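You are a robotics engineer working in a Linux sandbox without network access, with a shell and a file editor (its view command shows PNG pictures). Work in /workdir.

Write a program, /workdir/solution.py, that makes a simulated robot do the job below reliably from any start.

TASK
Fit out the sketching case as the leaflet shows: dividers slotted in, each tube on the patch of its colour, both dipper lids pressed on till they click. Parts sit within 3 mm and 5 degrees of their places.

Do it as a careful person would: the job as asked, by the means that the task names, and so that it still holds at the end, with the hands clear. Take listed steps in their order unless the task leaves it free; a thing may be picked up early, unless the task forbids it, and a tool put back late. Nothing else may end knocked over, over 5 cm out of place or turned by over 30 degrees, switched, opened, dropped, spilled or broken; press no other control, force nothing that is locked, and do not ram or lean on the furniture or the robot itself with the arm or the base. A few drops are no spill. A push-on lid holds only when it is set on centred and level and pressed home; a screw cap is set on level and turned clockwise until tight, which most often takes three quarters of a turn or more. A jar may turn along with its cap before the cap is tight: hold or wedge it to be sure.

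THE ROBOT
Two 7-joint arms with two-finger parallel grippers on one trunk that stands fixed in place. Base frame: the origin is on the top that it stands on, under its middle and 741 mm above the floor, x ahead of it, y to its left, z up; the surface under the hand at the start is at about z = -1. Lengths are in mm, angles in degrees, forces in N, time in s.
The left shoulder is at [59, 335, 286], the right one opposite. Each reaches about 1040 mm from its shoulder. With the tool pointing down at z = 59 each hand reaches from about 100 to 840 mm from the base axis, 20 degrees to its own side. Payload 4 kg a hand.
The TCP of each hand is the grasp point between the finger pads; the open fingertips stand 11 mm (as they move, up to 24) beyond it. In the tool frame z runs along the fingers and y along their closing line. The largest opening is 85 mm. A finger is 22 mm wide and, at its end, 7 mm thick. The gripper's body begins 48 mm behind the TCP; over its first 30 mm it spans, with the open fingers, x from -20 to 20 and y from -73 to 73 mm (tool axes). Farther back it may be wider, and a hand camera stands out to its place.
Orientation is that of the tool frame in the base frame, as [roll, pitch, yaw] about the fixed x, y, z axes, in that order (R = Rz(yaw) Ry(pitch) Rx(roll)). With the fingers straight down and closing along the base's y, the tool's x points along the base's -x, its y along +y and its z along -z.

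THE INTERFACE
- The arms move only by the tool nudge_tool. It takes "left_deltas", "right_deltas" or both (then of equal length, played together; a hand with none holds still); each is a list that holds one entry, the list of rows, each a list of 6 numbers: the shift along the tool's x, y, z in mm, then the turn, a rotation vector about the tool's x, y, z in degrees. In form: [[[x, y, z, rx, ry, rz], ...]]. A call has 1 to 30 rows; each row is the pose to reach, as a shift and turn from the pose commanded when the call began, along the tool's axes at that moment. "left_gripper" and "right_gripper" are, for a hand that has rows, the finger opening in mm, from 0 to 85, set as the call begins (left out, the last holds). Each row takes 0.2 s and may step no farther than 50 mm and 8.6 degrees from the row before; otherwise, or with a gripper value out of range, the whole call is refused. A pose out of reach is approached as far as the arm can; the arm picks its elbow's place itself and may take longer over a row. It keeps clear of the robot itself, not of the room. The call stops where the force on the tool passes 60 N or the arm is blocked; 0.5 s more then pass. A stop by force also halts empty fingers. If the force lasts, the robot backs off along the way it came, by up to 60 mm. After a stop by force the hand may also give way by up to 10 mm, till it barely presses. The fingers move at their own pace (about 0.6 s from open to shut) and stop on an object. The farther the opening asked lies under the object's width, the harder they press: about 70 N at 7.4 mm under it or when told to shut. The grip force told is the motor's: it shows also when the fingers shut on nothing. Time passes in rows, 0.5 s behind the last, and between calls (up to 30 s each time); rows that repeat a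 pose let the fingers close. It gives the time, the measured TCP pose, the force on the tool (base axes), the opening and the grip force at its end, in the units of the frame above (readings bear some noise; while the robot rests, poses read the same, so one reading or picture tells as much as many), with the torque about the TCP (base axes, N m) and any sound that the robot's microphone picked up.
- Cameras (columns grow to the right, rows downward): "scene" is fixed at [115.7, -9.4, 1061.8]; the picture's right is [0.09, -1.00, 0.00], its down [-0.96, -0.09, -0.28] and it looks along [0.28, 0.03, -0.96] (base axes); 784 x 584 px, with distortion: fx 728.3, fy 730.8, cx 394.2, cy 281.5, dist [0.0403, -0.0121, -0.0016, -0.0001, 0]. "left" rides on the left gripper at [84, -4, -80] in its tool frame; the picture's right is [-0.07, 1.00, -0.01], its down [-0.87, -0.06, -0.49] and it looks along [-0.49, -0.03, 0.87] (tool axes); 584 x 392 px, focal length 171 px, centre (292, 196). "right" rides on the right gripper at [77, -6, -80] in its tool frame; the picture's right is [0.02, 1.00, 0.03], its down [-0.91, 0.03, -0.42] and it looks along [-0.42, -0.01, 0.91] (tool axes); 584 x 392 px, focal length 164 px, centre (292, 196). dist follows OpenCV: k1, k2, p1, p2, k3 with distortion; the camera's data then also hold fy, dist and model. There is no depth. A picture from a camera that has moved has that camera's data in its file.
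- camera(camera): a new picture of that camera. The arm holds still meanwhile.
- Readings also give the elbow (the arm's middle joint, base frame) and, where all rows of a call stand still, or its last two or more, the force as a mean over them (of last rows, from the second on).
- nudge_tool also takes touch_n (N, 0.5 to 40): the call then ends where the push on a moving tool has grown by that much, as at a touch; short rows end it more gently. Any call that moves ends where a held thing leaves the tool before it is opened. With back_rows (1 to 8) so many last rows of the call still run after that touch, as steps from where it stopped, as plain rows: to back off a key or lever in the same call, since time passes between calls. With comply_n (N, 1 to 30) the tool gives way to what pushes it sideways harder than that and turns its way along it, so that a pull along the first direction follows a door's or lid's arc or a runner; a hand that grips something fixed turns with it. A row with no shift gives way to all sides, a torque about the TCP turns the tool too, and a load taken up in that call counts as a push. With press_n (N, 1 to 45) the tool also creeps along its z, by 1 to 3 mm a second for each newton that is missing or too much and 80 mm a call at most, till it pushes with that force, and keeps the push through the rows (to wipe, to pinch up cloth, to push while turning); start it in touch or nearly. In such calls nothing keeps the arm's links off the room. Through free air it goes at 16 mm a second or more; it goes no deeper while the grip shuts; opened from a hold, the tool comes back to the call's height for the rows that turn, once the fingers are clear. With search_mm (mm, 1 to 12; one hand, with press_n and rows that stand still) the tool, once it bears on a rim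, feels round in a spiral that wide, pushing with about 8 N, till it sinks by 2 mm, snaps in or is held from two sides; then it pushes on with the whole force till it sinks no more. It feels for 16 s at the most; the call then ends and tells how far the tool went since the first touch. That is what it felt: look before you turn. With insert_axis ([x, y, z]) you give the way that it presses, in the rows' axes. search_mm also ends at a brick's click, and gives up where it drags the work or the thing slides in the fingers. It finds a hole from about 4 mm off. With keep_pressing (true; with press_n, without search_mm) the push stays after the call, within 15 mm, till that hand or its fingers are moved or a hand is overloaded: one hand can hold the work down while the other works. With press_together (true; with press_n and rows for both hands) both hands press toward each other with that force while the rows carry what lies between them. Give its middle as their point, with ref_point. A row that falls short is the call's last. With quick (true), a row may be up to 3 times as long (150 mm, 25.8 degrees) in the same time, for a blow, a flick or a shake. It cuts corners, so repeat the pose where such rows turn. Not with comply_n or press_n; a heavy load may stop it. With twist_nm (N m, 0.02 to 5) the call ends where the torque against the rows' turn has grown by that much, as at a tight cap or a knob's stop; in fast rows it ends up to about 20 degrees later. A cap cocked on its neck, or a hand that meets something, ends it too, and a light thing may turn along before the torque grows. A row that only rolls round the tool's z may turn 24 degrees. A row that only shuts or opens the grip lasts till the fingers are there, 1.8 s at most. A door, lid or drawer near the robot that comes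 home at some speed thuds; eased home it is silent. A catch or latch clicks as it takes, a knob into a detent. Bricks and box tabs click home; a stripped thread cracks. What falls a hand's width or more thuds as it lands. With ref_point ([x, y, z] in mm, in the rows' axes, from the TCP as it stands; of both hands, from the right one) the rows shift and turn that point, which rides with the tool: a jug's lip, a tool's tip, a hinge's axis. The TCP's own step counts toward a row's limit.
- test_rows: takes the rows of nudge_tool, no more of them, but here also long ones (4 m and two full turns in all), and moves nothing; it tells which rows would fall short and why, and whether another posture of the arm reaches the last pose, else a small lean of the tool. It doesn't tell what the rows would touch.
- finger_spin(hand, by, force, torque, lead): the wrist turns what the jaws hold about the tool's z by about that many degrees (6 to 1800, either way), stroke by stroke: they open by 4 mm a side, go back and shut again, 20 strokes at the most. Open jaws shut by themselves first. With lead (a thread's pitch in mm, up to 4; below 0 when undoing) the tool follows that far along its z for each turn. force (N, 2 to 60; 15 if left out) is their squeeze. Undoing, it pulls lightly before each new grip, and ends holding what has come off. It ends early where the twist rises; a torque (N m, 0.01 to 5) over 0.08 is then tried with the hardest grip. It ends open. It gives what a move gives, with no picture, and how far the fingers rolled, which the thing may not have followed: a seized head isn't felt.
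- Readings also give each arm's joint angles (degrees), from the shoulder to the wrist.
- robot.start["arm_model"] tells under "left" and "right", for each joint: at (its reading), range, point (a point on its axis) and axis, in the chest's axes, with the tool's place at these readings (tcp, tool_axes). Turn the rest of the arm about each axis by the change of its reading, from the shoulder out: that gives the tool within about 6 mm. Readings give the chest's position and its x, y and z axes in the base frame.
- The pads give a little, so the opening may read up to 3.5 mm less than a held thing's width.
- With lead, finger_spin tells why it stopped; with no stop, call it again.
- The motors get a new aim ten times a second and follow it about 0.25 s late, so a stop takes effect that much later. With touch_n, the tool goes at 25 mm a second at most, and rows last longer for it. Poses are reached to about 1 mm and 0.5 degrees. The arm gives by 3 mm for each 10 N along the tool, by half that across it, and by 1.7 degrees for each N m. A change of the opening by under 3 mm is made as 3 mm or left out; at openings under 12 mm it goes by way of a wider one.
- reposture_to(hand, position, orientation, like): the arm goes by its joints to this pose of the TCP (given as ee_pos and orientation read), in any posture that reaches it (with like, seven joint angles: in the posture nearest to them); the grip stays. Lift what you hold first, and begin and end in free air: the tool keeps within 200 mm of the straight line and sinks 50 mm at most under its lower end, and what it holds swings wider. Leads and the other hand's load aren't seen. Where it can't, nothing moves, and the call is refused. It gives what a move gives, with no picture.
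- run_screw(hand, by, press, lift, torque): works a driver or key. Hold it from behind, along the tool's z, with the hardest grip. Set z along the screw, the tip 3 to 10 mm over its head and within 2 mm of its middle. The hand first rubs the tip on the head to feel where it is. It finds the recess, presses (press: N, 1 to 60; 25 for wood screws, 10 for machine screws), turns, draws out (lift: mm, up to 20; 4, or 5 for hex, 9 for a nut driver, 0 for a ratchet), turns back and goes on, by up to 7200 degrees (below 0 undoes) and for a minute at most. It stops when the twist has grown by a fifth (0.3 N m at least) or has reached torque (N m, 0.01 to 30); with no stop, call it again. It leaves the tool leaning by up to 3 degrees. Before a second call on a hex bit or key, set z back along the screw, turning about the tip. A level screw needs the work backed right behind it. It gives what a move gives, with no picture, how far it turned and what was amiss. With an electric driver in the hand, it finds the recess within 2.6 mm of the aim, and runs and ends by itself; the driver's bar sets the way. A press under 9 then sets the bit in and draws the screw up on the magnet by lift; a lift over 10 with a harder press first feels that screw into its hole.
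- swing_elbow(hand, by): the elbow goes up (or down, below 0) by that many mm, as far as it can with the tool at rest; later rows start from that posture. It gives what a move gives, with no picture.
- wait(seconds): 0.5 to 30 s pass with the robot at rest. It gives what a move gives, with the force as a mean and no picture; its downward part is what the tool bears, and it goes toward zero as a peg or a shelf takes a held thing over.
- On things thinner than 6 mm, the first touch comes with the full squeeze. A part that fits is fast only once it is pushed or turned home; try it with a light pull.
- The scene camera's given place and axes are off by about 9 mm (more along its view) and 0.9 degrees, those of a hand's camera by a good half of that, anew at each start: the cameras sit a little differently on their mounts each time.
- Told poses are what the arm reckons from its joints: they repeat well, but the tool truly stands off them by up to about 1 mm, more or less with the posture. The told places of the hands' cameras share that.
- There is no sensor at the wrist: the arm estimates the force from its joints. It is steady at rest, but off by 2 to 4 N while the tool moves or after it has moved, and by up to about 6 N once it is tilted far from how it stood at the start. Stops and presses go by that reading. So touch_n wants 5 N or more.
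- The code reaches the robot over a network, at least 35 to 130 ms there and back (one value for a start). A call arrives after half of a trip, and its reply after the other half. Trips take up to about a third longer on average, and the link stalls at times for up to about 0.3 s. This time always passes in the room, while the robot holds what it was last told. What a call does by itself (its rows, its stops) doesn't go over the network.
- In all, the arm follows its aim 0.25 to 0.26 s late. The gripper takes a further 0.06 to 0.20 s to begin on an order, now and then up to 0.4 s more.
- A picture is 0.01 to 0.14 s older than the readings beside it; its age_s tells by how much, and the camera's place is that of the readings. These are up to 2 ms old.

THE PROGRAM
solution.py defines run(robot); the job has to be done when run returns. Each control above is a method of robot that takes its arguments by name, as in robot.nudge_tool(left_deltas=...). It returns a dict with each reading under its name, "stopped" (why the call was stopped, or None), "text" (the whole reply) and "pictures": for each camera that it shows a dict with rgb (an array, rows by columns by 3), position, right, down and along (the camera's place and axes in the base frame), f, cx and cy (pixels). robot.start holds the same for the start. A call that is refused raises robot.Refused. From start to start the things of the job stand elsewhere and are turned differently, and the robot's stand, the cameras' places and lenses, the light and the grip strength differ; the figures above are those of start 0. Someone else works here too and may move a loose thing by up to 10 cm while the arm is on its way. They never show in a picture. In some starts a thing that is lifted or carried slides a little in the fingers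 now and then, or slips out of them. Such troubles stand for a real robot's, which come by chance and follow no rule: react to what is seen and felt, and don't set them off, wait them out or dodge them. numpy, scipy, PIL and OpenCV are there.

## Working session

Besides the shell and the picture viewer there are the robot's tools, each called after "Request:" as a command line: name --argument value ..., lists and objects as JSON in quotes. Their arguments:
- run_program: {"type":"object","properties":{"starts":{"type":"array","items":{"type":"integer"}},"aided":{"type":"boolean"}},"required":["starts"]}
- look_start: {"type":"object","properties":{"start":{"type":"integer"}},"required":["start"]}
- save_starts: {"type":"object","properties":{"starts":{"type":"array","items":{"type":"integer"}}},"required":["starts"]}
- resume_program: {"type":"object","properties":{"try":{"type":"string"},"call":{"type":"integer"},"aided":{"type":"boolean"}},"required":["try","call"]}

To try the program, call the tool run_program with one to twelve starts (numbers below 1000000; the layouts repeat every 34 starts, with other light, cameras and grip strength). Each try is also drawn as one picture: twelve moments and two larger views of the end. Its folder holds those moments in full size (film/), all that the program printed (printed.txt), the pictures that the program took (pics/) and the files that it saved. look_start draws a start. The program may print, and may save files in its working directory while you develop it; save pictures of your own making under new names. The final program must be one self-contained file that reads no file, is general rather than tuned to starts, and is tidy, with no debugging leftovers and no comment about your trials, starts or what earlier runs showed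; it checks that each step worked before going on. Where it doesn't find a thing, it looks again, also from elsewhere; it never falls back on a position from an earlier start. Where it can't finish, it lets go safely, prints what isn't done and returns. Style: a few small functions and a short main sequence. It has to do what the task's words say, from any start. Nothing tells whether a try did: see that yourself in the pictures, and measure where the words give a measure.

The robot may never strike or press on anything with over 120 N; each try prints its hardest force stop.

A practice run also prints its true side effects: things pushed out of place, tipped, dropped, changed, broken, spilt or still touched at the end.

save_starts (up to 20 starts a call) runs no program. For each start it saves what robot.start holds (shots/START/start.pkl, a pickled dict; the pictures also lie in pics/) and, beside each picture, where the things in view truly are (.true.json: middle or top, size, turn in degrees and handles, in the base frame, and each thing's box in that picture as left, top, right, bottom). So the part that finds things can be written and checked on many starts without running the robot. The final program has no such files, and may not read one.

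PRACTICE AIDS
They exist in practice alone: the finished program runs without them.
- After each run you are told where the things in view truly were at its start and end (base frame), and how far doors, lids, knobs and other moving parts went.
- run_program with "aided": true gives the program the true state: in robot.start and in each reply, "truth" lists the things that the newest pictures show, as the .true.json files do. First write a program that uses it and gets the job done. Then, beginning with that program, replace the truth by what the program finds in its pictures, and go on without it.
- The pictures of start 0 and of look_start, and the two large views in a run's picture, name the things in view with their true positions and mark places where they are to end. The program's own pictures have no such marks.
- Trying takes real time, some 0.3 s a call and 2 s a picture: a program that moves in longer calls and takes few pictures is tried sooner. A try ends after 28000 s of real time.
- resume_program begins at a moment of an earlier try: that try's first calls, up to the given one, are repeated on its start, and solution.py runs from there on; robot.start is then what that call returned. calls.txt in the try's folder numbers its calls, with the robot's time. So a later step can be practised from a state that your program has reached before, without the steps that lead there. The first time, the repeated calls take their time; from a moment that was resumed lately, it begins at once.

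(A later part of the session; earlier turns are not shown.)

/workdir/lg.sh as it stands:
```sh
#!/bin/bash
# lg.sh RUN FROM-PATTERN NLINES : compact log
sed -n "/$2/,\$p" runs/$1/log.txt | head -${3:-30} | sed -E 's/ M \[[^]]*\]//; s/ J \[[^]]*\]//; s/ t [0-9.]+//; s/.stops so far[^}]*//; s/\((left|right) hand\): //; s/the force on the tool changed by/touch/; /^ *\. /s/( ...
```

```bash
cd /workdir && cat src/i_job.py src/c_parts.py
```

```text
# ---------------------------------------------------------------- checking and correcting

SEEN_IN_SEAT = {'long divider': .42, 'lid': .35, 'white tube': .12}  # more support than the empty seat would give


def locate(bench, seat, views):
    """The part that shows in or near a seat, or None."""
    pose = bench.case.pose @ seat.pose
    others = [thing for thing in bench.around(pose[:3, 3]) if thing.shape is not seat.kind or norm(thing.position - pose[:3, 3]) > 15]
    part = identify(seat.kind, pose, views, others)
    log('SEAT', seat.kind.name, difference(pose, part.pose) * seat.kind.fixable, 'support', part.support, STATE['both'])  #D
    true_seat(bench, seat)  #D
    return part if part.support > SEEN_IN_SEAT.get(seat.kind.name, .24) else None


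def misfit(bench, seat, part):
    """How far a part is from its place, as a share of the 3 mm and 5 degrees that are allowed."""
    misses = [difference(bench.case.pose @ seat.pose, part.pose @ symmetry) for symmetry in seat.kind.symmetries]
    miss = min(misses, key=norm) * seat.kind.fixable
    miss[2] -= np.clip(miss[2], -1, 1.5)  # within what the pictures can tell of heights
    return max(norm(miss[:3]) / 3, norm(miss[3:]) / 5)


def touch_top(bench, arm, part, goal):
    """Set the fingertips on a part that lies in the case, on a spot from where it can be slid to the goal."""
    kind = part.shape
    level = shift(*(part.position - goal[:3, 3])) @ about(goal[:3, 3], rotvec(part.pose @ inverse(goal)) * UP) @ goal
    tools = [level @ kind.pressing @ turn(z=spin) for spin in range(0, 360, 90 if kind.round else 180)]
    tools = [shift(*(goal - level)[:2, 3] * share) @ tool for share in (0, .3, .6, 1) for tool in tools]
    tool = min(tools, key=lambda pose: effort(arm.pose, pose) + 99 * (finger_room([bench.case], pose, kind.straddle) < .7))
    arm.grip(kind.straddle)
    arm.travel(shift(z=40) @ tool)
    arm.feel(shift(z=4) @ tool, touch_n=5)
    if not arm.stopped:
        arm.feel(shift(z=min(0, goal[2, 3] - level[2, 3]) - 3) @ tool, speed=10, touch_n=5)


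def slide_home(bench, arm, seat, part):
    """Bear lightly on a part and slide it to its place."""
    goal = bench.case.pose @ seat.pose
    touch_top(bench, arm, part, goal)
    spin = rotvec(goal @ inverse(part.pose)) * UP * (not seat.kind.round)
    end = shift(*(goal - part.pose)[:2, 3]) @ about(part.position, spin) @ arm.pose
    force = 12 if seat.kind.family == 'divider' else 5
    arm.bear(force)
    for share in (1, .5):
        arm.feel(nudged(arm.pose, share * difference(arm.pose, shift(z=arm.pose[2, 3] - end[2, 3]) @ end)), speed=5)
    arm.bear(-force)
    bench.rise(arm)


def press_lid(bench, arm, lid):
    """Press a lid ever harder until it clicks."""
    touch_top(bench, arm, lid, lid.pose)
    start, pushed = arm.force[2], 0
    while not arm.clicked and arm.force[2] - start < 42 and pushed < 70:
        arm.bear(7)
        pushed += 7
    arm.bear(-pushed)
    bench.rise(arm)


def settle(bench, arm, seat):
    """Look at the part in its seat, press it on if it is a lid, and slide it until it is well within its limits."""
    seat.found = None
    for allowed in (.55, .55, .7, .7, .9, .9):
        views = [arm.picture()] + side_views(arm, moved(bench.case.pose, seat.pose[:3, 3]), arm.pose)
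        bench.follow_case(views, [Thing(seat.kind, bench.case.pose @ seat.pose)])
        part = locate(bench, seat, views)
        if part is None:
            raise Trouble('it is not in its seat')
        off, seat.needs_click = misfit(bench, seat, part), seat.needs_click and not arm.clicked
        if off > (2 if seat.needs_click else 5):
            break
        if seat.needs_click:
            press_lid(bench, arm, part)
        elif off > allowed:
            slide_home(bench, arm, seat, part)
        else:
            seat.found = inverse(bench.case.pose) @ part.pose
            return
    bench.note(part, fallen=True)
    raise Trouble('it does not sit as it should')


def revisit(bench, seat):
    """Go over a seat that has its part in it already, and see that it sits right."""
    arm, part = bench.open_arm, Thing(seat.kind, bench.case.pose @ seat.pose)
    bench.park(arm.partner)
    arm.grip(60)
    azimuth = heading(part.position - arm.shoulder) - 60 * arm.side
    arm.travel(shift(*part.position[:2], bench.board[2, 3] + 85) @ pointing_down(azimuth))
    bench.note(part)
    bench.lose(part)
    arm.clicked = False
    settle(bench, arm, seat)


def doubtful_seats(bench):
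    """Look the whole case over, for parts that are no longer as they were left."""
    arm, doubtful = bench.open_arm, []
    bench.overview()
    arm.grip(85)
    views = [view for spot in moved(bench.case.pose, box([-70, 50], [-110, 0, 110], [0]))
             for view in arm.look(spot, 175, heading(-bench.case.pose[:, 0]))]
    bench.follow_case(views)
    filled = [seat for seat in bench.seats if seat.found is not None and seat.kind.family != 'divider']
    for seat in filled:
        if not any(other.base is seat for other in filled):
            part = locate(bench, seat, nearest_views(views, moved(bench.case.pose, seat.pose[:3, 3]), 4) or views)
            doubtful += [seat] * (part is None or bool(misfit(bench, seat, part) > .8))
    return doubtful


# ---------------------------------------------------------------- the job

MOST_ATTEMPTS = 8


def recover(bench):
    """After a trouble: hands clear, and nothing in them."""
    for arm in 2 * sorted(bench.arms, key=lambda arm: bool(arm.held)):
        with contextlib.suppress(Trouble):
            if not arm.held and arm.squeeze > 1.5:
                arm.grip(arm.opening + 2 * LET_GO)
            if not arm.held and norm((arm.pose - arm.partner.pose)[:3, 3]) < 100:
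                arm.move(arm.pose @ shift(z=-70), speed=60)
            bench.rise(arm)
            if arm.held:
                check_hold(bench, arm, arm.picture())
                bench.park(arm.partner)
                put_aside(bench, arm)


def attempt(step, bench, seat):
    """Try a step for a seat; after a trouble, tell of it and get ready to go on."""
    try:
        step(bench, seat)
    except Trouble as trouble:
        log('TROUBLE', seat.kind.name, trouble); STATE['trouble'] = trouble = str(trouble)[:50]  #D
        print(f'{seat.kind.name}: {trouble}')
        recover(bench)
        dump(bench, 'retry')  #D
    except Exception as e: import traceback; log(traceback.format_exc()); print('CRASH', repr(e)[:80]); recover(bench)  #D


def put_in(bench, seat):
    """Take a part for a seat, turn it over if need be, set it in and check it."""
    arm = pick(bench, seat)
    lean = min(tilt(seat.pose @ symmetry @ inverse(arm.held.pose)) for symmetry in seat.kind.symmetries)
    if lean > (60 if seat.kind.round else 32) and seat.kind.family not in ('tube', 'brush'):
        arm = hand_over(bench, arm, seat)
    arm.clicked = False
    part = place(bench, arm, seat)
    if seat.kind.family == 'tube':
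        arm.picture(); true_seat(bench, seat)  #D
        slide_home(bench, arm, seat, part)
    settle(bench, arm, seat)


def fill(bench, seat):
    """One attempt at a seat. A part that lies nearly right in it is by turns pushed home and taken out again."""
    seat.attempts += 1
    bench.overview()
    if bench.missing(seat.kind):
        bench.look_for(seat.kind)
        if seat.needs_click and not any(bench.over_case(part.position) for part in bench.loose):
            revisit(bench, seat.base)
    inside = [part for part in bench.loose if part.shape is seat.kind and misfit(bench, seat, part) < 5]
    if inside and (seat.attempts % 2 == 0 or seat.base and not seat.needs_click):
        bench.lose(inside[0])
        revisit(bench, seat)
    else:
        put_in(bench, seat)


def next_seat(bench):
    """The first seat of the leaflet that is empty and worth another attempt, or None."""
    return next((seat for seat in bench.seats if seat.found is None and seat.attempts < MOST_ATTEMPTS
                 and (seat.base is None or seat.base.found is not None)), None)


def fill_seats(bench):
    while seat := next_seat(bench):
        if not seat.attempts: dump(bench, seat.kind.name)  #D
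        STATE['trouble'] = ''  #D
        attempt(fill, bench, seat)
        if 'nowhere' in STATE['trouble']: seat.attempts += 3  #D


def run(robot):
    bench = Bench(robot)
    try:
        bench.take_stock()
        fill_seats(bench)
        dump(bench, 'review')  #D
        for seat in doubtful_seats(bench):
            attempt(revisit, bench, seat)
        fill_seats(bench)
        bench.park_both()
        dump(bench, 'end')  #D
    except Trouble as trouble:
        print(f'Cannot go on: {trouble}')
        recover(bench)
    undone = [seat.kind.name for seat in bench.seats or leaflet(1) if seat.found is None]
    print('Not done: ' + ', '.join(undone) if undone else 'The case is fitted out.')
# ---------------------------------------------------------------- the kit, at a scale of 1
# The case's frame lies in the middle of its floor, x away from the handle, y toward the yellow patch.

PAINTS = ('yellow', 'red', 'blue', 'green', 'white')
COLUMNS = 52.56 * np.array([2, 1, 0, -1, -2])
SHORT_SLOTS = 52.56 * np.array([-1.5, -.5, .5, 1.5])
LONG_SLOTS, SHORT_NOTCHES, BRUSH_RESTS = (.93, -52.73), (-24.45, -78.08), (-71.43, -93.5)
FAR_WALL, TUBE_ROW, CELL_ROW, WALL_TOP, BOARD, TABLE = 108.48, 55.64, -25.9, 28.57, -5.5, -17.3


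def spans(half_length, gaps, half_gap):
    ends = sorted([-half_length, *(gap + side * half_gap for gap in gaps for side in (-1, 1)), half_length])
    return list(zip(ends[::2], ends[1::2]))


def lying(*rings):
    return lathe(*rings, sides=16)[:, [2, 0, 1]]


def divider(colour, half_length, notches, side, chamfer):
    """A plate with notches in its upper (side 1) or lower (side -1) edge."""
    solids = [(colour, box([-half_length, half_length], [-1.9, 1.9], [-11.2 * side, -.55 * side]))]
    for a, b in spans(half_length, notches, 2.68):
        cut_a, cut_b = (chamfer * (side < 0 or abs(end) < half_length) for end in (a, b))
        outline = [(a, -.55), (b, -.55), (b, 9.2), (b - cut_b, 11.2), (a + cut_a, 11.2), (a, 9.2)]
        solids.append((colour, [(x, y, side * z) for x, z in outline for y in (-1.9, 1.9)]))
    return solids


def empty_case():
    height = [.25, WALL_TOP]
    walls = [box(xs, [-134.28, 134.28], height) for xs in ([-118.69, -108.48], [113.2, 118.69])]
    walls += [box([108.48, 113.2], ys, height) for ys in spans(134.28, SHORT_SLOTS, 2.62)]
    for side in (-1, 1):
        walls.append(box([-118.69, 118.69], [side * 134.28, side * 139.89], height))
        walls += [box(xs, [side * 129.57, side * 134.28], height) for xs in spans(108.48, LONG_SLOTS, 2.62)]
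    rests = [np.r_[box([x], [y - 3.9, y + 3.9], [.2, 13.6]), box([x + side * 10.1], [y - 3.9, y + 3.9], [.2, 23.1])]
             for x in BRUSH_RESTS for y in (-49.9, 49.9) for side in (-1, 1)]
    floor, handle = box([-108, 108], [-129, 129], [TABLE, -.7]), box([-143, -119.5], [-46, 46], [7, 16])
    return ([('walnut', wall) for wall in walls] + PATCHES + [('beech', rest) for rest in rests]
            + [(None, floor), (None, handle)])


def stands():
    """The cheeks between which the dividers and the brushes are laid out."""
    rows = zip((172.3, 208.8, 249.3, 288.6, 328, 367.6), (104, 104, 55, 55, 55, 55))
    cheeks = [box([-10, 10], [side * 2.8, side * 9.5], [BOARD, 12]) + [29.4 + end * reach, y, 0]
              for y, reach in rows for end in (-1, 1) for side in (-1, 1)]
    cheeks += [box([side * 7, side * 12], [-4, 4], [BOARD, 12]) + [x, y, 0]
               for x in (-170, -120.5) for y in (263, 345) for side in (-1, 1)]
    return [('beech', cheek) for cheek in cheeks]


def tube(paint):
    rings = (-46, 16.8, 1), (-39.3, 16.8, 1), (3.6, 13.3, 9.25), (16.7, 12.7, 11.2), (28.7, 12.1)
    body = [(colour, lying(a, (b[0] - .1, *b[1:]))) for colour, a, b in zip(('white', paint) * 2, rings, rings[1:])]
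    if paint == 'white':
        body = [(paint, lying(*rings[:2])), (paint, lying(*rings[1:]))]
    return body[::-1] + [(None, lying((28.7, 11.6), (33.1, 7.15))), ('black', lying((33.2, 7.35), (45.7, 7.35)))]


PATCHES = [(paint, box(TUBE_ROW + np.array([-46.33, 46.33]), [y - 18.98, y + 18.98], [-.04, 0]))
           for paint, y in zip(PAINTS, COLUMNS)]
GROUND = [(None, box([-195.5, 168.5], [-385, 385], [TABLE, BOARD])), ('birch', box([-900, 900], [-450, 450], [-60, TABLE]))]
SOLIDS = {
    'long divider': divider('birch', 133, SHORT_SLOTS, 1, .85),
    'short divider': divider('beech', 86.43, SHORT_NOTCHES, -1, 1.75),
    'brush': [('maroon', lying((-81.5, 3.4), (-72, 4.55), (15, 4.5), (33.6, 4.1))),
              ('brass', lying((33.7, 4.2), (60.6, 3.25))), ('beech', lying((60.6, 3.25), (70, 3.25), (81.2, .3)))],
    **{paint + ' tube': tube(paint) for paint in PAINTS},
    'soap': [('pink', lathe((-12.25, 18.6), (-9.75, 21.08), (9.75, 21.08), (12.25, 18.6)))],
    'tape': [('teal', lathe((-11.15, 20.95), (11.15, 20.95))), ('walnut', lathe((11.2, 12.7), (11.24, 12.7)))],
    'sponge': [('orange', lathe((-13.3, 18.15), (-10.3, 21.15), (10.3, 21.15), (13.3, 18.15)))],
    'lid': [('black', lathe((-5.9, 21.2), (5.88, 20.95))), ('steel', lathe((5.86, 21), (5.9, 21)))],
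    'dipper': [('steel', lathe((-15.6, 20), (8.9, 20.2), (10.4, 17.6))), ('steel', lathe((10.4, 17.6), (15.6, 17.6))),
               ('steel', lathe((15.65, 16.1), (15.69, 16.1)))]}
GRIPS = {  # squeeze below the width, height of the fingertips, places along the part (best first), rolls
    'long divider': (9, -7, (0, -52, 52), (0, 5, 10, 15)), 'short divider': (9, -7, (6, 25, -4), (0, 4, 8, 11, 14, 18)),
    'brush': (4, -4.5, (0, 15, -15, 30), (0,)), 'tube': (5, -7, (44.4,), (0,)),
    'dipper': (3.5, 3.4, (0,), (0,)), 'lid': (3.5, -3.4, (0,), (0,)), 'soap': (3.5, 4.7, (0,), (0,)),
    'tape': (3.5, 6, (0,), (0,)), 'sponge': (4.5, 2, (0,), (0,))}
PRESSES = {  # where the fingertips bear on a part, if not shut on its middle: along it, height, lean, opening
    'long divider': (0, 11.2, 0, 0), 'short divider': (6, 11.2, 0, 0), 'brush': (0, 3.7, 0, 5), 'tube': (16, 9.5, -5, 13),
    'tape': (0, 11.2, 0, 16), 'dipper': (0, 15.7, 0, 22)}


class Hold(Thing):
    """A part between the pads, with its pose in the tool's frame."""

    def __init__(self, kind, pose, width):
        super().__init__(kind, pose)
        self.width = width


class Grasp:
    """A way to take a part: the tool's pose on it, and the hold that this gives.

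    The fingers may come at a plate askew; it then turns flat to the pads.
    """

    def __init__(self, kind, tips, cost, askew=0):
        points = moved(inverse(tips), kind.points)
        between = points[(abs(points[:, 0]) < 11) & (points[:, 2] < 0)]
        width, self.shallow = np.ptp(between[:, 1]), between[:, 2].min() > -4.5
        tool = tips @ shift(z=-fingertip(width))
        self.tool, self.hold = about(tips[:3, 3], [askew, 0, 0]) @ tool, Hold(kind, inverse(tool), width)
        self.cost, self.spare = cost + 6 * self.shallow, abs(askew) / 3


def usual_grasps(kind, scale, slope, height, places, rolls):
    """Ways to take a part from above as it rests."""
    sides = ((180, 0), (0, 6 * (kind.family == 'tube')))[:2 - kind.round]
    pitches = (0,) if kind.family == 'tube' else range(-45, 46, 15)
    for (rank, along), (azimuth, blind), pitch, roll in itertools.product(
            enumerate(places), sides, pitches, {*rolls, *np.negative(rolls)}):
        askew = roll * (kind.family == 'divider')
        tips = shift(along * scale, 0, height * scale) @ inverse(slope) @ turn(x=roll - askew) @ pointing_down(azimuth, pitch)
        yield Grasp(kind, tips, 2 * rank + abs(pitch) / 3 + abs(roll) / 3 + blind, askew)


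def odd_grasps(kind, scale):
    """Ways to take a part that lies awkwardly, from (place along it, roll, pitch, depth beyond its middle)."""
    leans = range(-30, 31, 15)
    if kind.round:
        ways = [(0, 0, pitch, 3.4) for pitch in range(60, 301, 15)]
        ways += [(0, roll, 0, -9) for roll in (90, 270, 180)[:2 + (kind.name == 'dipper')]]
    elif kind.family == 'divider':
        places = np.arange(38, kind.half[0] / scale - 8, 18)
        ways = itertools.product([*places, *-places], range(0, 360, 90), leans, (1.6, 6))
    elif kind.family == 'tube':
        ways = [*itertools.product((-10, 16), range(0, 180, 15), leans, (4,)),
                *itertools.product((45.2,), range(0, 180, 15), (-30, -18, -7, 4, 14), (3.5,))]
    else:
        ways = itertools.product((-55, -35, 0, 45), (0,), leans, (3,))
    for (along, roll, pitch, depth), azimuth in itertools.product(ways, (180, 0)[:2 - kind.round]):
        tips = shift(along * scale) @ turn(x=roll) @ pointing_down(azimuth, pitch) @ shift(z=depth * scale)
        yield Grasp(kind, tips, 16 + abs(along) / 10 + abs(pitch) / 6 * (not kind.round) - depth / 2)


class Kind(Shape):
    """One sort of part at the kit's scale: how it rests, which turns leave it the same, how it can be held."""

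    def __init__(self, name, scale):
        super().__init__(SOLIDS[name], scale)
        self.name, self.family, self.half = name, name.split()[-1], self.corners.max(0)
        self.round = self.family not in ('divider', 'tube', 'brush')
        slope = turn(y=-7.5 if self.family == 'tube' else 0)
        self.rest = self.resting(slope)
        spins = range(0, 360, 15 if self.round else 180 if name == 'long divider' else 360)
        rolls = range(0, 360, 15 if name == 'brush' else 360 if self.family in ('divider', 'dipper', 'lid') else 180)
        self.symmetries = [turn(z=spin) @ turn(x=roll) for spin in spins for roll in rolls]
        self.notches = scale * {'long divider': box(SHORT_SLOTS, [0], [6]),
                                'short divider': box(SHORT_NOTCHES, [0], [-4])}.get(name, np.zeros((0, 3)))
        self.fixable = np.array([1, 1, 1, name != 'brush', 1, not self.round]) + 1e-3
        self.squeeze, *grips = GRIPS.get(name) or GRIPS[self.family]
        self.usual_grasps = list(usual_grasps(self, scale, slope, *grips))
        self.grasps = self.usual_grasps + list(odd_grasps(self, scale))
        along, height, lean, self.straddle = PRESSES.get(name) or PRESSES.get(self.family, (0, self.half[2] / scale, 0, 0))
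        self.pressing = shift(along * scale, 0, height * scale) @ pointing_down(0, lean) @ shift(z=-fingertip(self.straddle))

    def resting(self, attitude):
        return shift(z=-moved(attitude, self.corners)[:, 2].min()) @ attitude


class Seat:
    """Where a part belongs in the case's frame, and where it was found once it had been put there."""

    def __init__(self, kind, pose, base=None):
        self.kind, self.pose, self.base = kind, pose, base
        self.found, self.needs_click, self.attempts = None, base is not None, 0

    def on_base(self):
        """The seat, centred on the part that it lies on, if there is one."""
        return Seat(self.kind, shift(*(self.base.found - self.pose)[:2, 3]) @ self.pose) if self.base else self


def leaflet(scale):
    """The seats in the order of the leaflet's steps."""
    kinds = {name: Kind(name, scale) for name in SOLIDS}

    def seat(name, x, y, z=0., yaw=0., base=None):
        return Seat(kinds[name], shift(x * scale, y * scale, z * scale) @ turn(z=yaw) @ kinds[name].rest, base)
    dippers = [seat('dipper', CELL_ROW, y) for y in COLUMNS[:2]]
    return ([seat('long divider', x, 0, yaw=90) for x in LONG_SLOTS]
            + [seat('short divider', 25.6, y, .3) for y in SHORT_SLOTS]
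            + [seat(paint + ' tube', TUBE_ROW - .6, y) for paint, y in zip(PAINTS, COLUMNS)][::-1]
            + dippers + [seat('lid', CELL_ROW, y, 24.6, base=dipper) for y, dipper in zip(COLUMNS, dippers)]
            + [seat(name, CELL_ROW, y) for name, y in zip(('soap', 'tape', 'sponge'), COLUMNS[::-1])]
            + [seat('brush', x, 0, 14.7, -90) for x in BRUSH_RESTS])
```

```bash
cd /workdir && ls -d runs/023* && ./lg.sh 023_start0 "==== short divider" 62 200
```

```text
runs/023_start0
runs/023_start11
runs/023_start4
runs/023_start6
runs/023_start7
runs/023_start9
==== short divider call 120 cpu 91.31 MB 317
 . 121 l [ -0.0 325.2 340.0] az 0.2 [-0.2 -0. ] F [0.9 1.1 0.5] w 20.1 0.1  
 . 122 picture
 . 123 picture
plan left 2.07 19.78 tilt 0.9
 . 124 l [ 0.1 325.0 339.8] az 0.1 [-0.2 -0. ] F [0.9 0.9 0.6] w 20.1 0.0  
 . 125 l [-17.6 313.3 94.3] az -6.3 [0.0 0.2 ] F [ 0.7 -0.7 2.6] w 20.1 0.0  
 . 126 picture
 . 127 l [-31.7 183.8 94.8] az -6.3 [0.1 0.0] F [0.3 0.7 0.3] w 20.1 0.1  
 . 128 picture
 . 129 l [ 9.6 246.2 84.6] az -6.4 [-1. 0.0] F [-1.2 -1.1 0.9] w 20.1 0.2  
 . 130 picture
seen short divider [ 14.7 244.4 12.4] yaw 173.8 tilt [-0.8 0.2] support 0.88 moved [ 0.45 -0.44 -0.44 -0.09 -0.16 0.14] [0.18 0.88] last 0.89 3
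 . 131 l [ 8.3 245.4 65.5] az -6.0 [-0.5 0.3] F [-1.8 1.1 0. ] w 20.1 0.0  
 . 132 l [ 8.6 244.8 29.6] az -6.3 [-0.8 0.3 ] F [1.5 0.9 0.7] w 20.1 0.0  
 . 133 l [ 8.7 245.3 29.5] az -6.1 [-0.7 0.2] F [1.9 2.3 0.5] w 4.0 65.7  
gripped short divider 0.22 65.7
 . 134 l [ 8.5 245.4 33.6] az -6.1 [-0.7 0.1] F [ 5.3 2.2 -18.7] w 4.0 65.5  
 . 135 l [ 5.8 241.5 88.1] az -6.1 [-0.9 0.5 ] F [ -0.8 -6.9 -20.5] w 4.0 65.9  
 . 136 picture
hold [-0.44 0.37 0.13 0.34 -0.32 -0.08] 0.79 slid [-1.68 0.45 -3.83 0.28 -3.73 -0.15] 0.87 w 0.22 65.9
truehold short divider [-0.31 -0.14 -1.52] tilt 0 1.06
 . 137 l [ 31.7 -79.1 78.1] az -179.7 [-0.3 0.4] F [ 2.7 -0.1 1.7] w 3.7 66.0  
 . 138 picture
case [ 0.25 0.17 -0.06 -0. -0. 0.52] support 0.02
case elsewhere [ 42.26 -87.31 0.06 0.02 -0.01 -9.47] support 0.59
hold [-0.08 0.17 -0.04 0.06 0.11 0.34] 0.42 slid [ 1.84 -0.45 0.57 -0.07 10.02 0.04] 0.51 w -0.08 66.0
truehold short divider [-2.73 -0.34 1.68] tilt 17 0.13
 . 139 l [ 60.8 -170.7 63.4] az 170.3 [-0.4 0.1] F [ 1.1 1.1 -0.6] w 4.0 65.6  
 . 140 picture
case [ 1.29 -1. 0.11 0.01 -0.01 0.14] support 0.69
hold [ 0. 0.07 -0.01 0.08 -0.01 0.1 ] 0.43 slid [ 2.09 0.12 -0.73 0.06 16.28 0.22] 0.68 w 0.22 65.6
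truehold short divider [-2.78 0.02 1.91] tilt 16 0.12
 . 141 l [ 60.8 -170.9 123.6] az 170.2 [-0.5 0.1 ] F [ 0.1 -0.4 -0.8] w 3.7 65.8  
 . 142 picture
hold [-0.03 -0.07 -0. 0.04 0. 0.1 ] 0.43 slid [ 0.94 -0.11 -5.44 0.14 12.43 0.17] 0.65 w -0.08 65.8
truehold short divider [-2. -0.99 2.12] tilt 16 0.26
 . 143 r [ 130.3 -259.6 234.6] az -49.8 [41.9 35.5] F [ 1.6 -2.3 -0.6] w 85.2 0.0  
 . 144 picture
 . 145 r [ 14.7 -280.2 234.3] az -109.7 [ 51.9 -18.6] F [ 0.7 0.9 -1.7] w 85.2 0.0  
 . 146 picture
 . 147 r [ 0.3 -500.5 340.6] az -0.1 [ 0.3 -0.2] F [-0.7 1. -0.6] w 85.2 0.2  
SECOND [144, 146] [ 2.32 -0.49 -2.83 -0.04 16.84 -0.07] 0.65
truehold short divider [ 0.6 0.42 -0.72] tilt 16 16.68
 . 148 l [ 54.6 -169.9 66.7] az 170.3 [ -3. -16.3] F [-0.5 2.6 0.5] w 3.7 65.9  
 . 149 l [ 53.7 -170.8 53.9] az 170.3 [ -2.8 -16.6] F [ 0.1 -0.7 -1.2] w 3.7 65.9 stopped in row 1 touch  
sway 0 [ -6.19 -0.81 -21.53 -0.27 -0.27 0.17]
 . 150 l [ 52.2 -168.5 49.5] az 170.4 [ -2.9 -16.2] F [-0.4 -0.3 -1.6] w 3.7 65.6  
 . 151 l [ 52.3 -168.4 49.7] az 170.4 [ -2.9 -16.2] F [-0.3 -0.2 -1.4] w 3.7 65.6  
 . 152 l [ 53.3 -170.1 55.1] az 170.4 [ -2.9 -16.2] F [-0.8 -0.7 -1.3] w 3.7 65.9  
 . 153 l [ 53.9 -169.9 37.4] az 170.5 [ -2.9 -16.1] F [-3.4 1.8 -1.5] w 3.7 65.3 stopped in row 12 touch  
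sway 1 [-1.52 0.23 -5.71 -0.13 0.23 -0.02]
 . 154 l [ 54.5 -169.7 36.2] az 170.5 [ -3.0 -15.8] F [-2.9 0.8 3.4] w 3.7 65.4  
 . 155 l [ 54.1 -169.7 35.9] az 170.5 [ -3.0 -15.9] F [-2.7 0.5 2.4] w 3.7 65.3  
 . 156 l [ 53.5 -169.8 38.0] az 170.4 [ -2.9 -16.2] F [-2.6 1.2 -1.7] w 3.7 65.4  
 . 157 l [ 54.5 -169.9 34.1] az 170.4 [ -2.9 -15.6] F [-3.1 1.1 3.8] w 3.7 65.9  
sway 2 [-1.06 0.28 -2.4 -0. 0.73 0.07]
 . 158 l [ 54.7 -169.7 30.4] az 170.6 [ -3.0 -15.8] F [-1.3 1.4 5.7] w 3.7 65.8  
 . 159 l [ 54.6 -169.9 30.3] az 170.5 [ -3.1 -16.3 ] F [-3.2 3.5 6.4] w 3.7 65.7  
 . 160 l [ 54.0 -169.9 31.3] az 170.5 [ -2.9 -16.1] F [-2.8 3.6 -1.2] w 3.7 65.8  
 . 161 l [ 54.1 -169.9 31.7] az 170.5 [ -2.9 -16.2] F [-2.9 3.3 -1.3] w 3.7 65.7  
down short divider [-0.03 0.36 0.2 0.12 0.13 0.06] short 0.2
```

```bash
cd /workdir && cat show.py && python3 show.py 023_start0 130 136 && ./lg.sh 023_start7 " \. 196 " 75 180
```

```text
from lib import *
b=replay(sys.argv[1]);ns=[min(b.N,key=lambda k:abs(k-int(a))) for a in sys.argv[2:]]
ims=[(b.V[n].rgb*b.V[n].lens.balance).clip(0,255).astype(np.uint8)[20:350,110:480,::-1].copy() for n in ns]
mont(ims,min(3,len(ns)),'v/s.png',1.3,ns)
 . 196 picture
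 . 197 l [-14.1 91.3 96.0] az -0.0 [-0.1 0.1] F [-1. -0.7 0.7] w 20.0 0.0  
 . 198 picture
 . 199 l [-14.4 -39.4 95.5] az -0.0 [0.2 0.2] F [-1.9 0.9 -0.5] w 20.0 0.1  
 . 200 picture
case [-0.06 -0.07 -0.02 -0.02 0.01 0.04] support 0.65
SEAT short divider [ 0.99 -0.03 0.3 0.33 0.13 0.12] support 0.73 [0.74 0.73]
trueseat short divider [ 0.71 -0.08 0.92] yaw -0.05 tilt 0
==== short divider call 200 cpu 93.41 MB 320
 . 201 l [ -0.2 325.2 340.3] az -0.0 [0. 0.1] F [-1.3 -0.6 0.4] w 20.0 0.2  
 . 202 picture
 . 203 picture
plan left 4.05 21.1 tilt 4.77
 . 204 l [ -0.1 324.7 339.7] az -0.0 [0. 0.2] F [-1.4 -0.8 0.4] w 20.0 0.0  
 . 205 l [-10.6 298.9 95.6] az -0.0 [0. 0.2] F [1. 0.1 1.5] w 20.0 0.2  
 . 206 picture
 . 207 l [ 22.5 353.6 85.2] az 0.0 [ 5.4 -0.4] F [-3.6 -8.5 0.2] w 20.0 0.0  
 . 208 picture
seen short divider [ 29.5 364.3 12. ] yaw -179.9 tilt [-0. 0.1] support 0.85 moved [-0.32 -0.19 -1.72 0.8 -0.12 0.01] [0.1 0.85] last 0.84 2
 . 209 l [ 26.3 354.6 69.5] az -0.5 [ 5.9 -0.4] F [ -4.6 -17.4 9.7] w 20.0 1.6  
 . 210 l [ 26.9 355.0 67.8] az -0.5 [ 6.5 -0.7] F [-2.6 -0.1 1.7] w 20.0 0.1 stopped in row 1 touch  
TROUBLE short divider the fingers met something
 . 211 l [ 26.7 354.8 85.3] az -0.5 [ 6.1 -0.7] F [-0.1 1.5 0.5] w 20.0 0.0  
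==== retry call 211 cpu 93.85 MB 320
 . 212 l [ -0.4 325.5 339.8] az -0.0 [-0.1 -0.1] F [-0.4 0.3 0.6] w 20.0 0.1  
 . 213 picture
 . 214 picture
changes [10.]
 . 215 l [ -0.0 325.6 339.3] az -0.0 [-0.1 0. ] F [-0.6 0.4 0.8] w 84.7 0.0  
 . 216 l [-23.3 30.2 132.8] az -86.1 [-0. 0.] F [0.9 0. 0.8] w 84.7 0.0  
 . 217 picture
 . 218 l [-31.8 150.8 133.7] az -85.9 [-0.2 -0.0] F [-2.4 0.4 0.8] w 84.7 0.1  
 . 219 picture
 . 220 l [ 78.2 158.0 132.7] az -85.9 [-0.1 0.0] F [-0.9 -0.4 1.3] w 84.7 0.0  
 . 221 picture
 . 222 l [ 86.1 37.4 132.9] az -86.0 [ 0. -0.] F [-2.4 -1.3 -0.3] w 84.7 0.1  
 . 223 picture
examined [31. 45. 33.] [217, 219, 221, 223] short divider [28.2 26.1 12.2] yaw 0.1 tilt [ 0.3 -0.2] support 0.72 true [-2. -0. 0.] tilt 0
 . 224 l [ -0.2 324.8 340.0] az 0.0 [-0.1 -0.2] F [-1.4 0.6 0.8] w 84.7 0.1  
plan right 36.71 19.77 tilt 0.36
 . 225 r [ -2.1 -500.0 340.0] az 0.0 [ 0.1 -0.2] F [-0.1 -1.1 0.7] w 19.6 0.0  
 . 226 r [-11.8 -38.7 94.6] az -0.0 [-0.1 0. ] F [-0.2 -1.2 1.3] w 19.6 0.1  
 . 227 picture
 . 228 r [-12.3 90.9 94.5] az 0.0 [-0.1 -0. ] F [-0.9 -0.9 -0.3] w 19.6 0.1  
 . 229 picture
 . 230 r [34.6 25.8 84.5] az -0.0 [ 0.5 -0. ] F [-1.3 0.1 -0.6] w 19.6 0.1  
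 . 231 picture
seen short divider [34.3 23.9 13.2] yaw 179.8 tilt [-14.7 0.1] support 0.40 moved [ 6.1 -2.25 0.99 0.42 23.5 178.23] [0.12 0.43] last 0.45 3
 . 232 r [34.4 26.0 84.4] az -0.0 [ 0.4 -0.1] F [-1.3 0. -0.5] w 24.9 0.0  
 . 233 r [ 21.2 11.3 162.6] az -2.6 [ -5.5 -16.7] F [ 0.6 -0.9 2.4] w 24.9 0.0  
 . 234 r [-11.2 23.0 74.9] az 0.1 [ -0.7 -30. ] F [-1.2 -0.4 -0.5] w 24.9 0.0  
 . 235 r [-1.4 23.2 57.9] az 0.0 [ -0.8 -29.9 ] F [ 0.7 -0.6 0.6] w 24.9 0.1  
 . 236 r [16.3 22.1 27.2] az 0.6 [ -0.6 -29.9] F [-0.4 -2.2 1.9] w 24.9 0.1  
 . 237 r [16.2 23.0 27.6] az 0.6 [ -0.4 -29.9 ] F [0. 1.7 0.3] w 3.5 80.6  
gripped short divider -0.27 80.6
 . 238 r [16.4 22.0 39.7] az 0.5 [ -0.6 -29.9 ] F [0.5 0.8 0. ] w 3.5 80.4  
 . 239 r [16.5 22.1 80.6] az 0.6 [ -0.6 -29.9] F [ 0.4 -0.1 -0.6] w 3.5 80.1  
 . 240 picture
hold [-0. -0.03 0.01 0.01 -0. -0.25] 0.63 slid [ 6.2 -0.07 -2.85 0.01 -2.05 -0.3 ] 0.77 w -0.27 80.1
truehold short divider [-7.82 0.15 -3.1 ] tilt 1 0.78
TROUBLE short divider it needs a better grip
 . 241 r [16.3 21.9 84.7] az 0.6 [ -0.6 -29.9] F [ 0. -0.7 0.7] w 3.5 80.7  
 . 242 picture
hold [-0.06 -0.24 0.03 0.05 0.03 -0.02] 0.65 slid [ 6.33 -0.19 -3.03 0.04 -1.78 -0.01] 0.76 w -0.27 80.7
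truehold short divider [-7.71 -0.03 -2.91] tilt 1 0.79
 . 243 r [-85.4 50.2 155.3] az -48.7 [-15.8 -16.7] F [ 0.6 -1.5 1.8] w 3.5 80.6  
 . 244 r [-233.9 67.5 75.0] az -89.5 [-30. -0.4] F [-0.8 -1.7 2.5] w 3.5 80.6  
 . 245 r [-233.1 67.6 10.2] az -90.0 [-29.9 -0.1] F [-0.2 -1.4 1.9] w 3.5 80.8  
 . 246 r [-233.1 67.7 10.2] az -90.0 [-29.9 -0.1] F [-0.3 -1.5 1.5] w 20.0 0.1  
 . 247 r [-232.9 68.1 85.4] az -90.0 [-29.9 -0.1] F [-1.1 -1.4 2.8] w 20.0 0.2  
==== retry call 247 cpu 134.29 MB 320
 . 248 r [ 0.3 -499.7 340.1] az 0.1 [ 0.1 -0.1] F [-0.1 -1. 1.4] w 20.0 0.1  
 . 249 picture
 . 250 picture
changes [232.]
```

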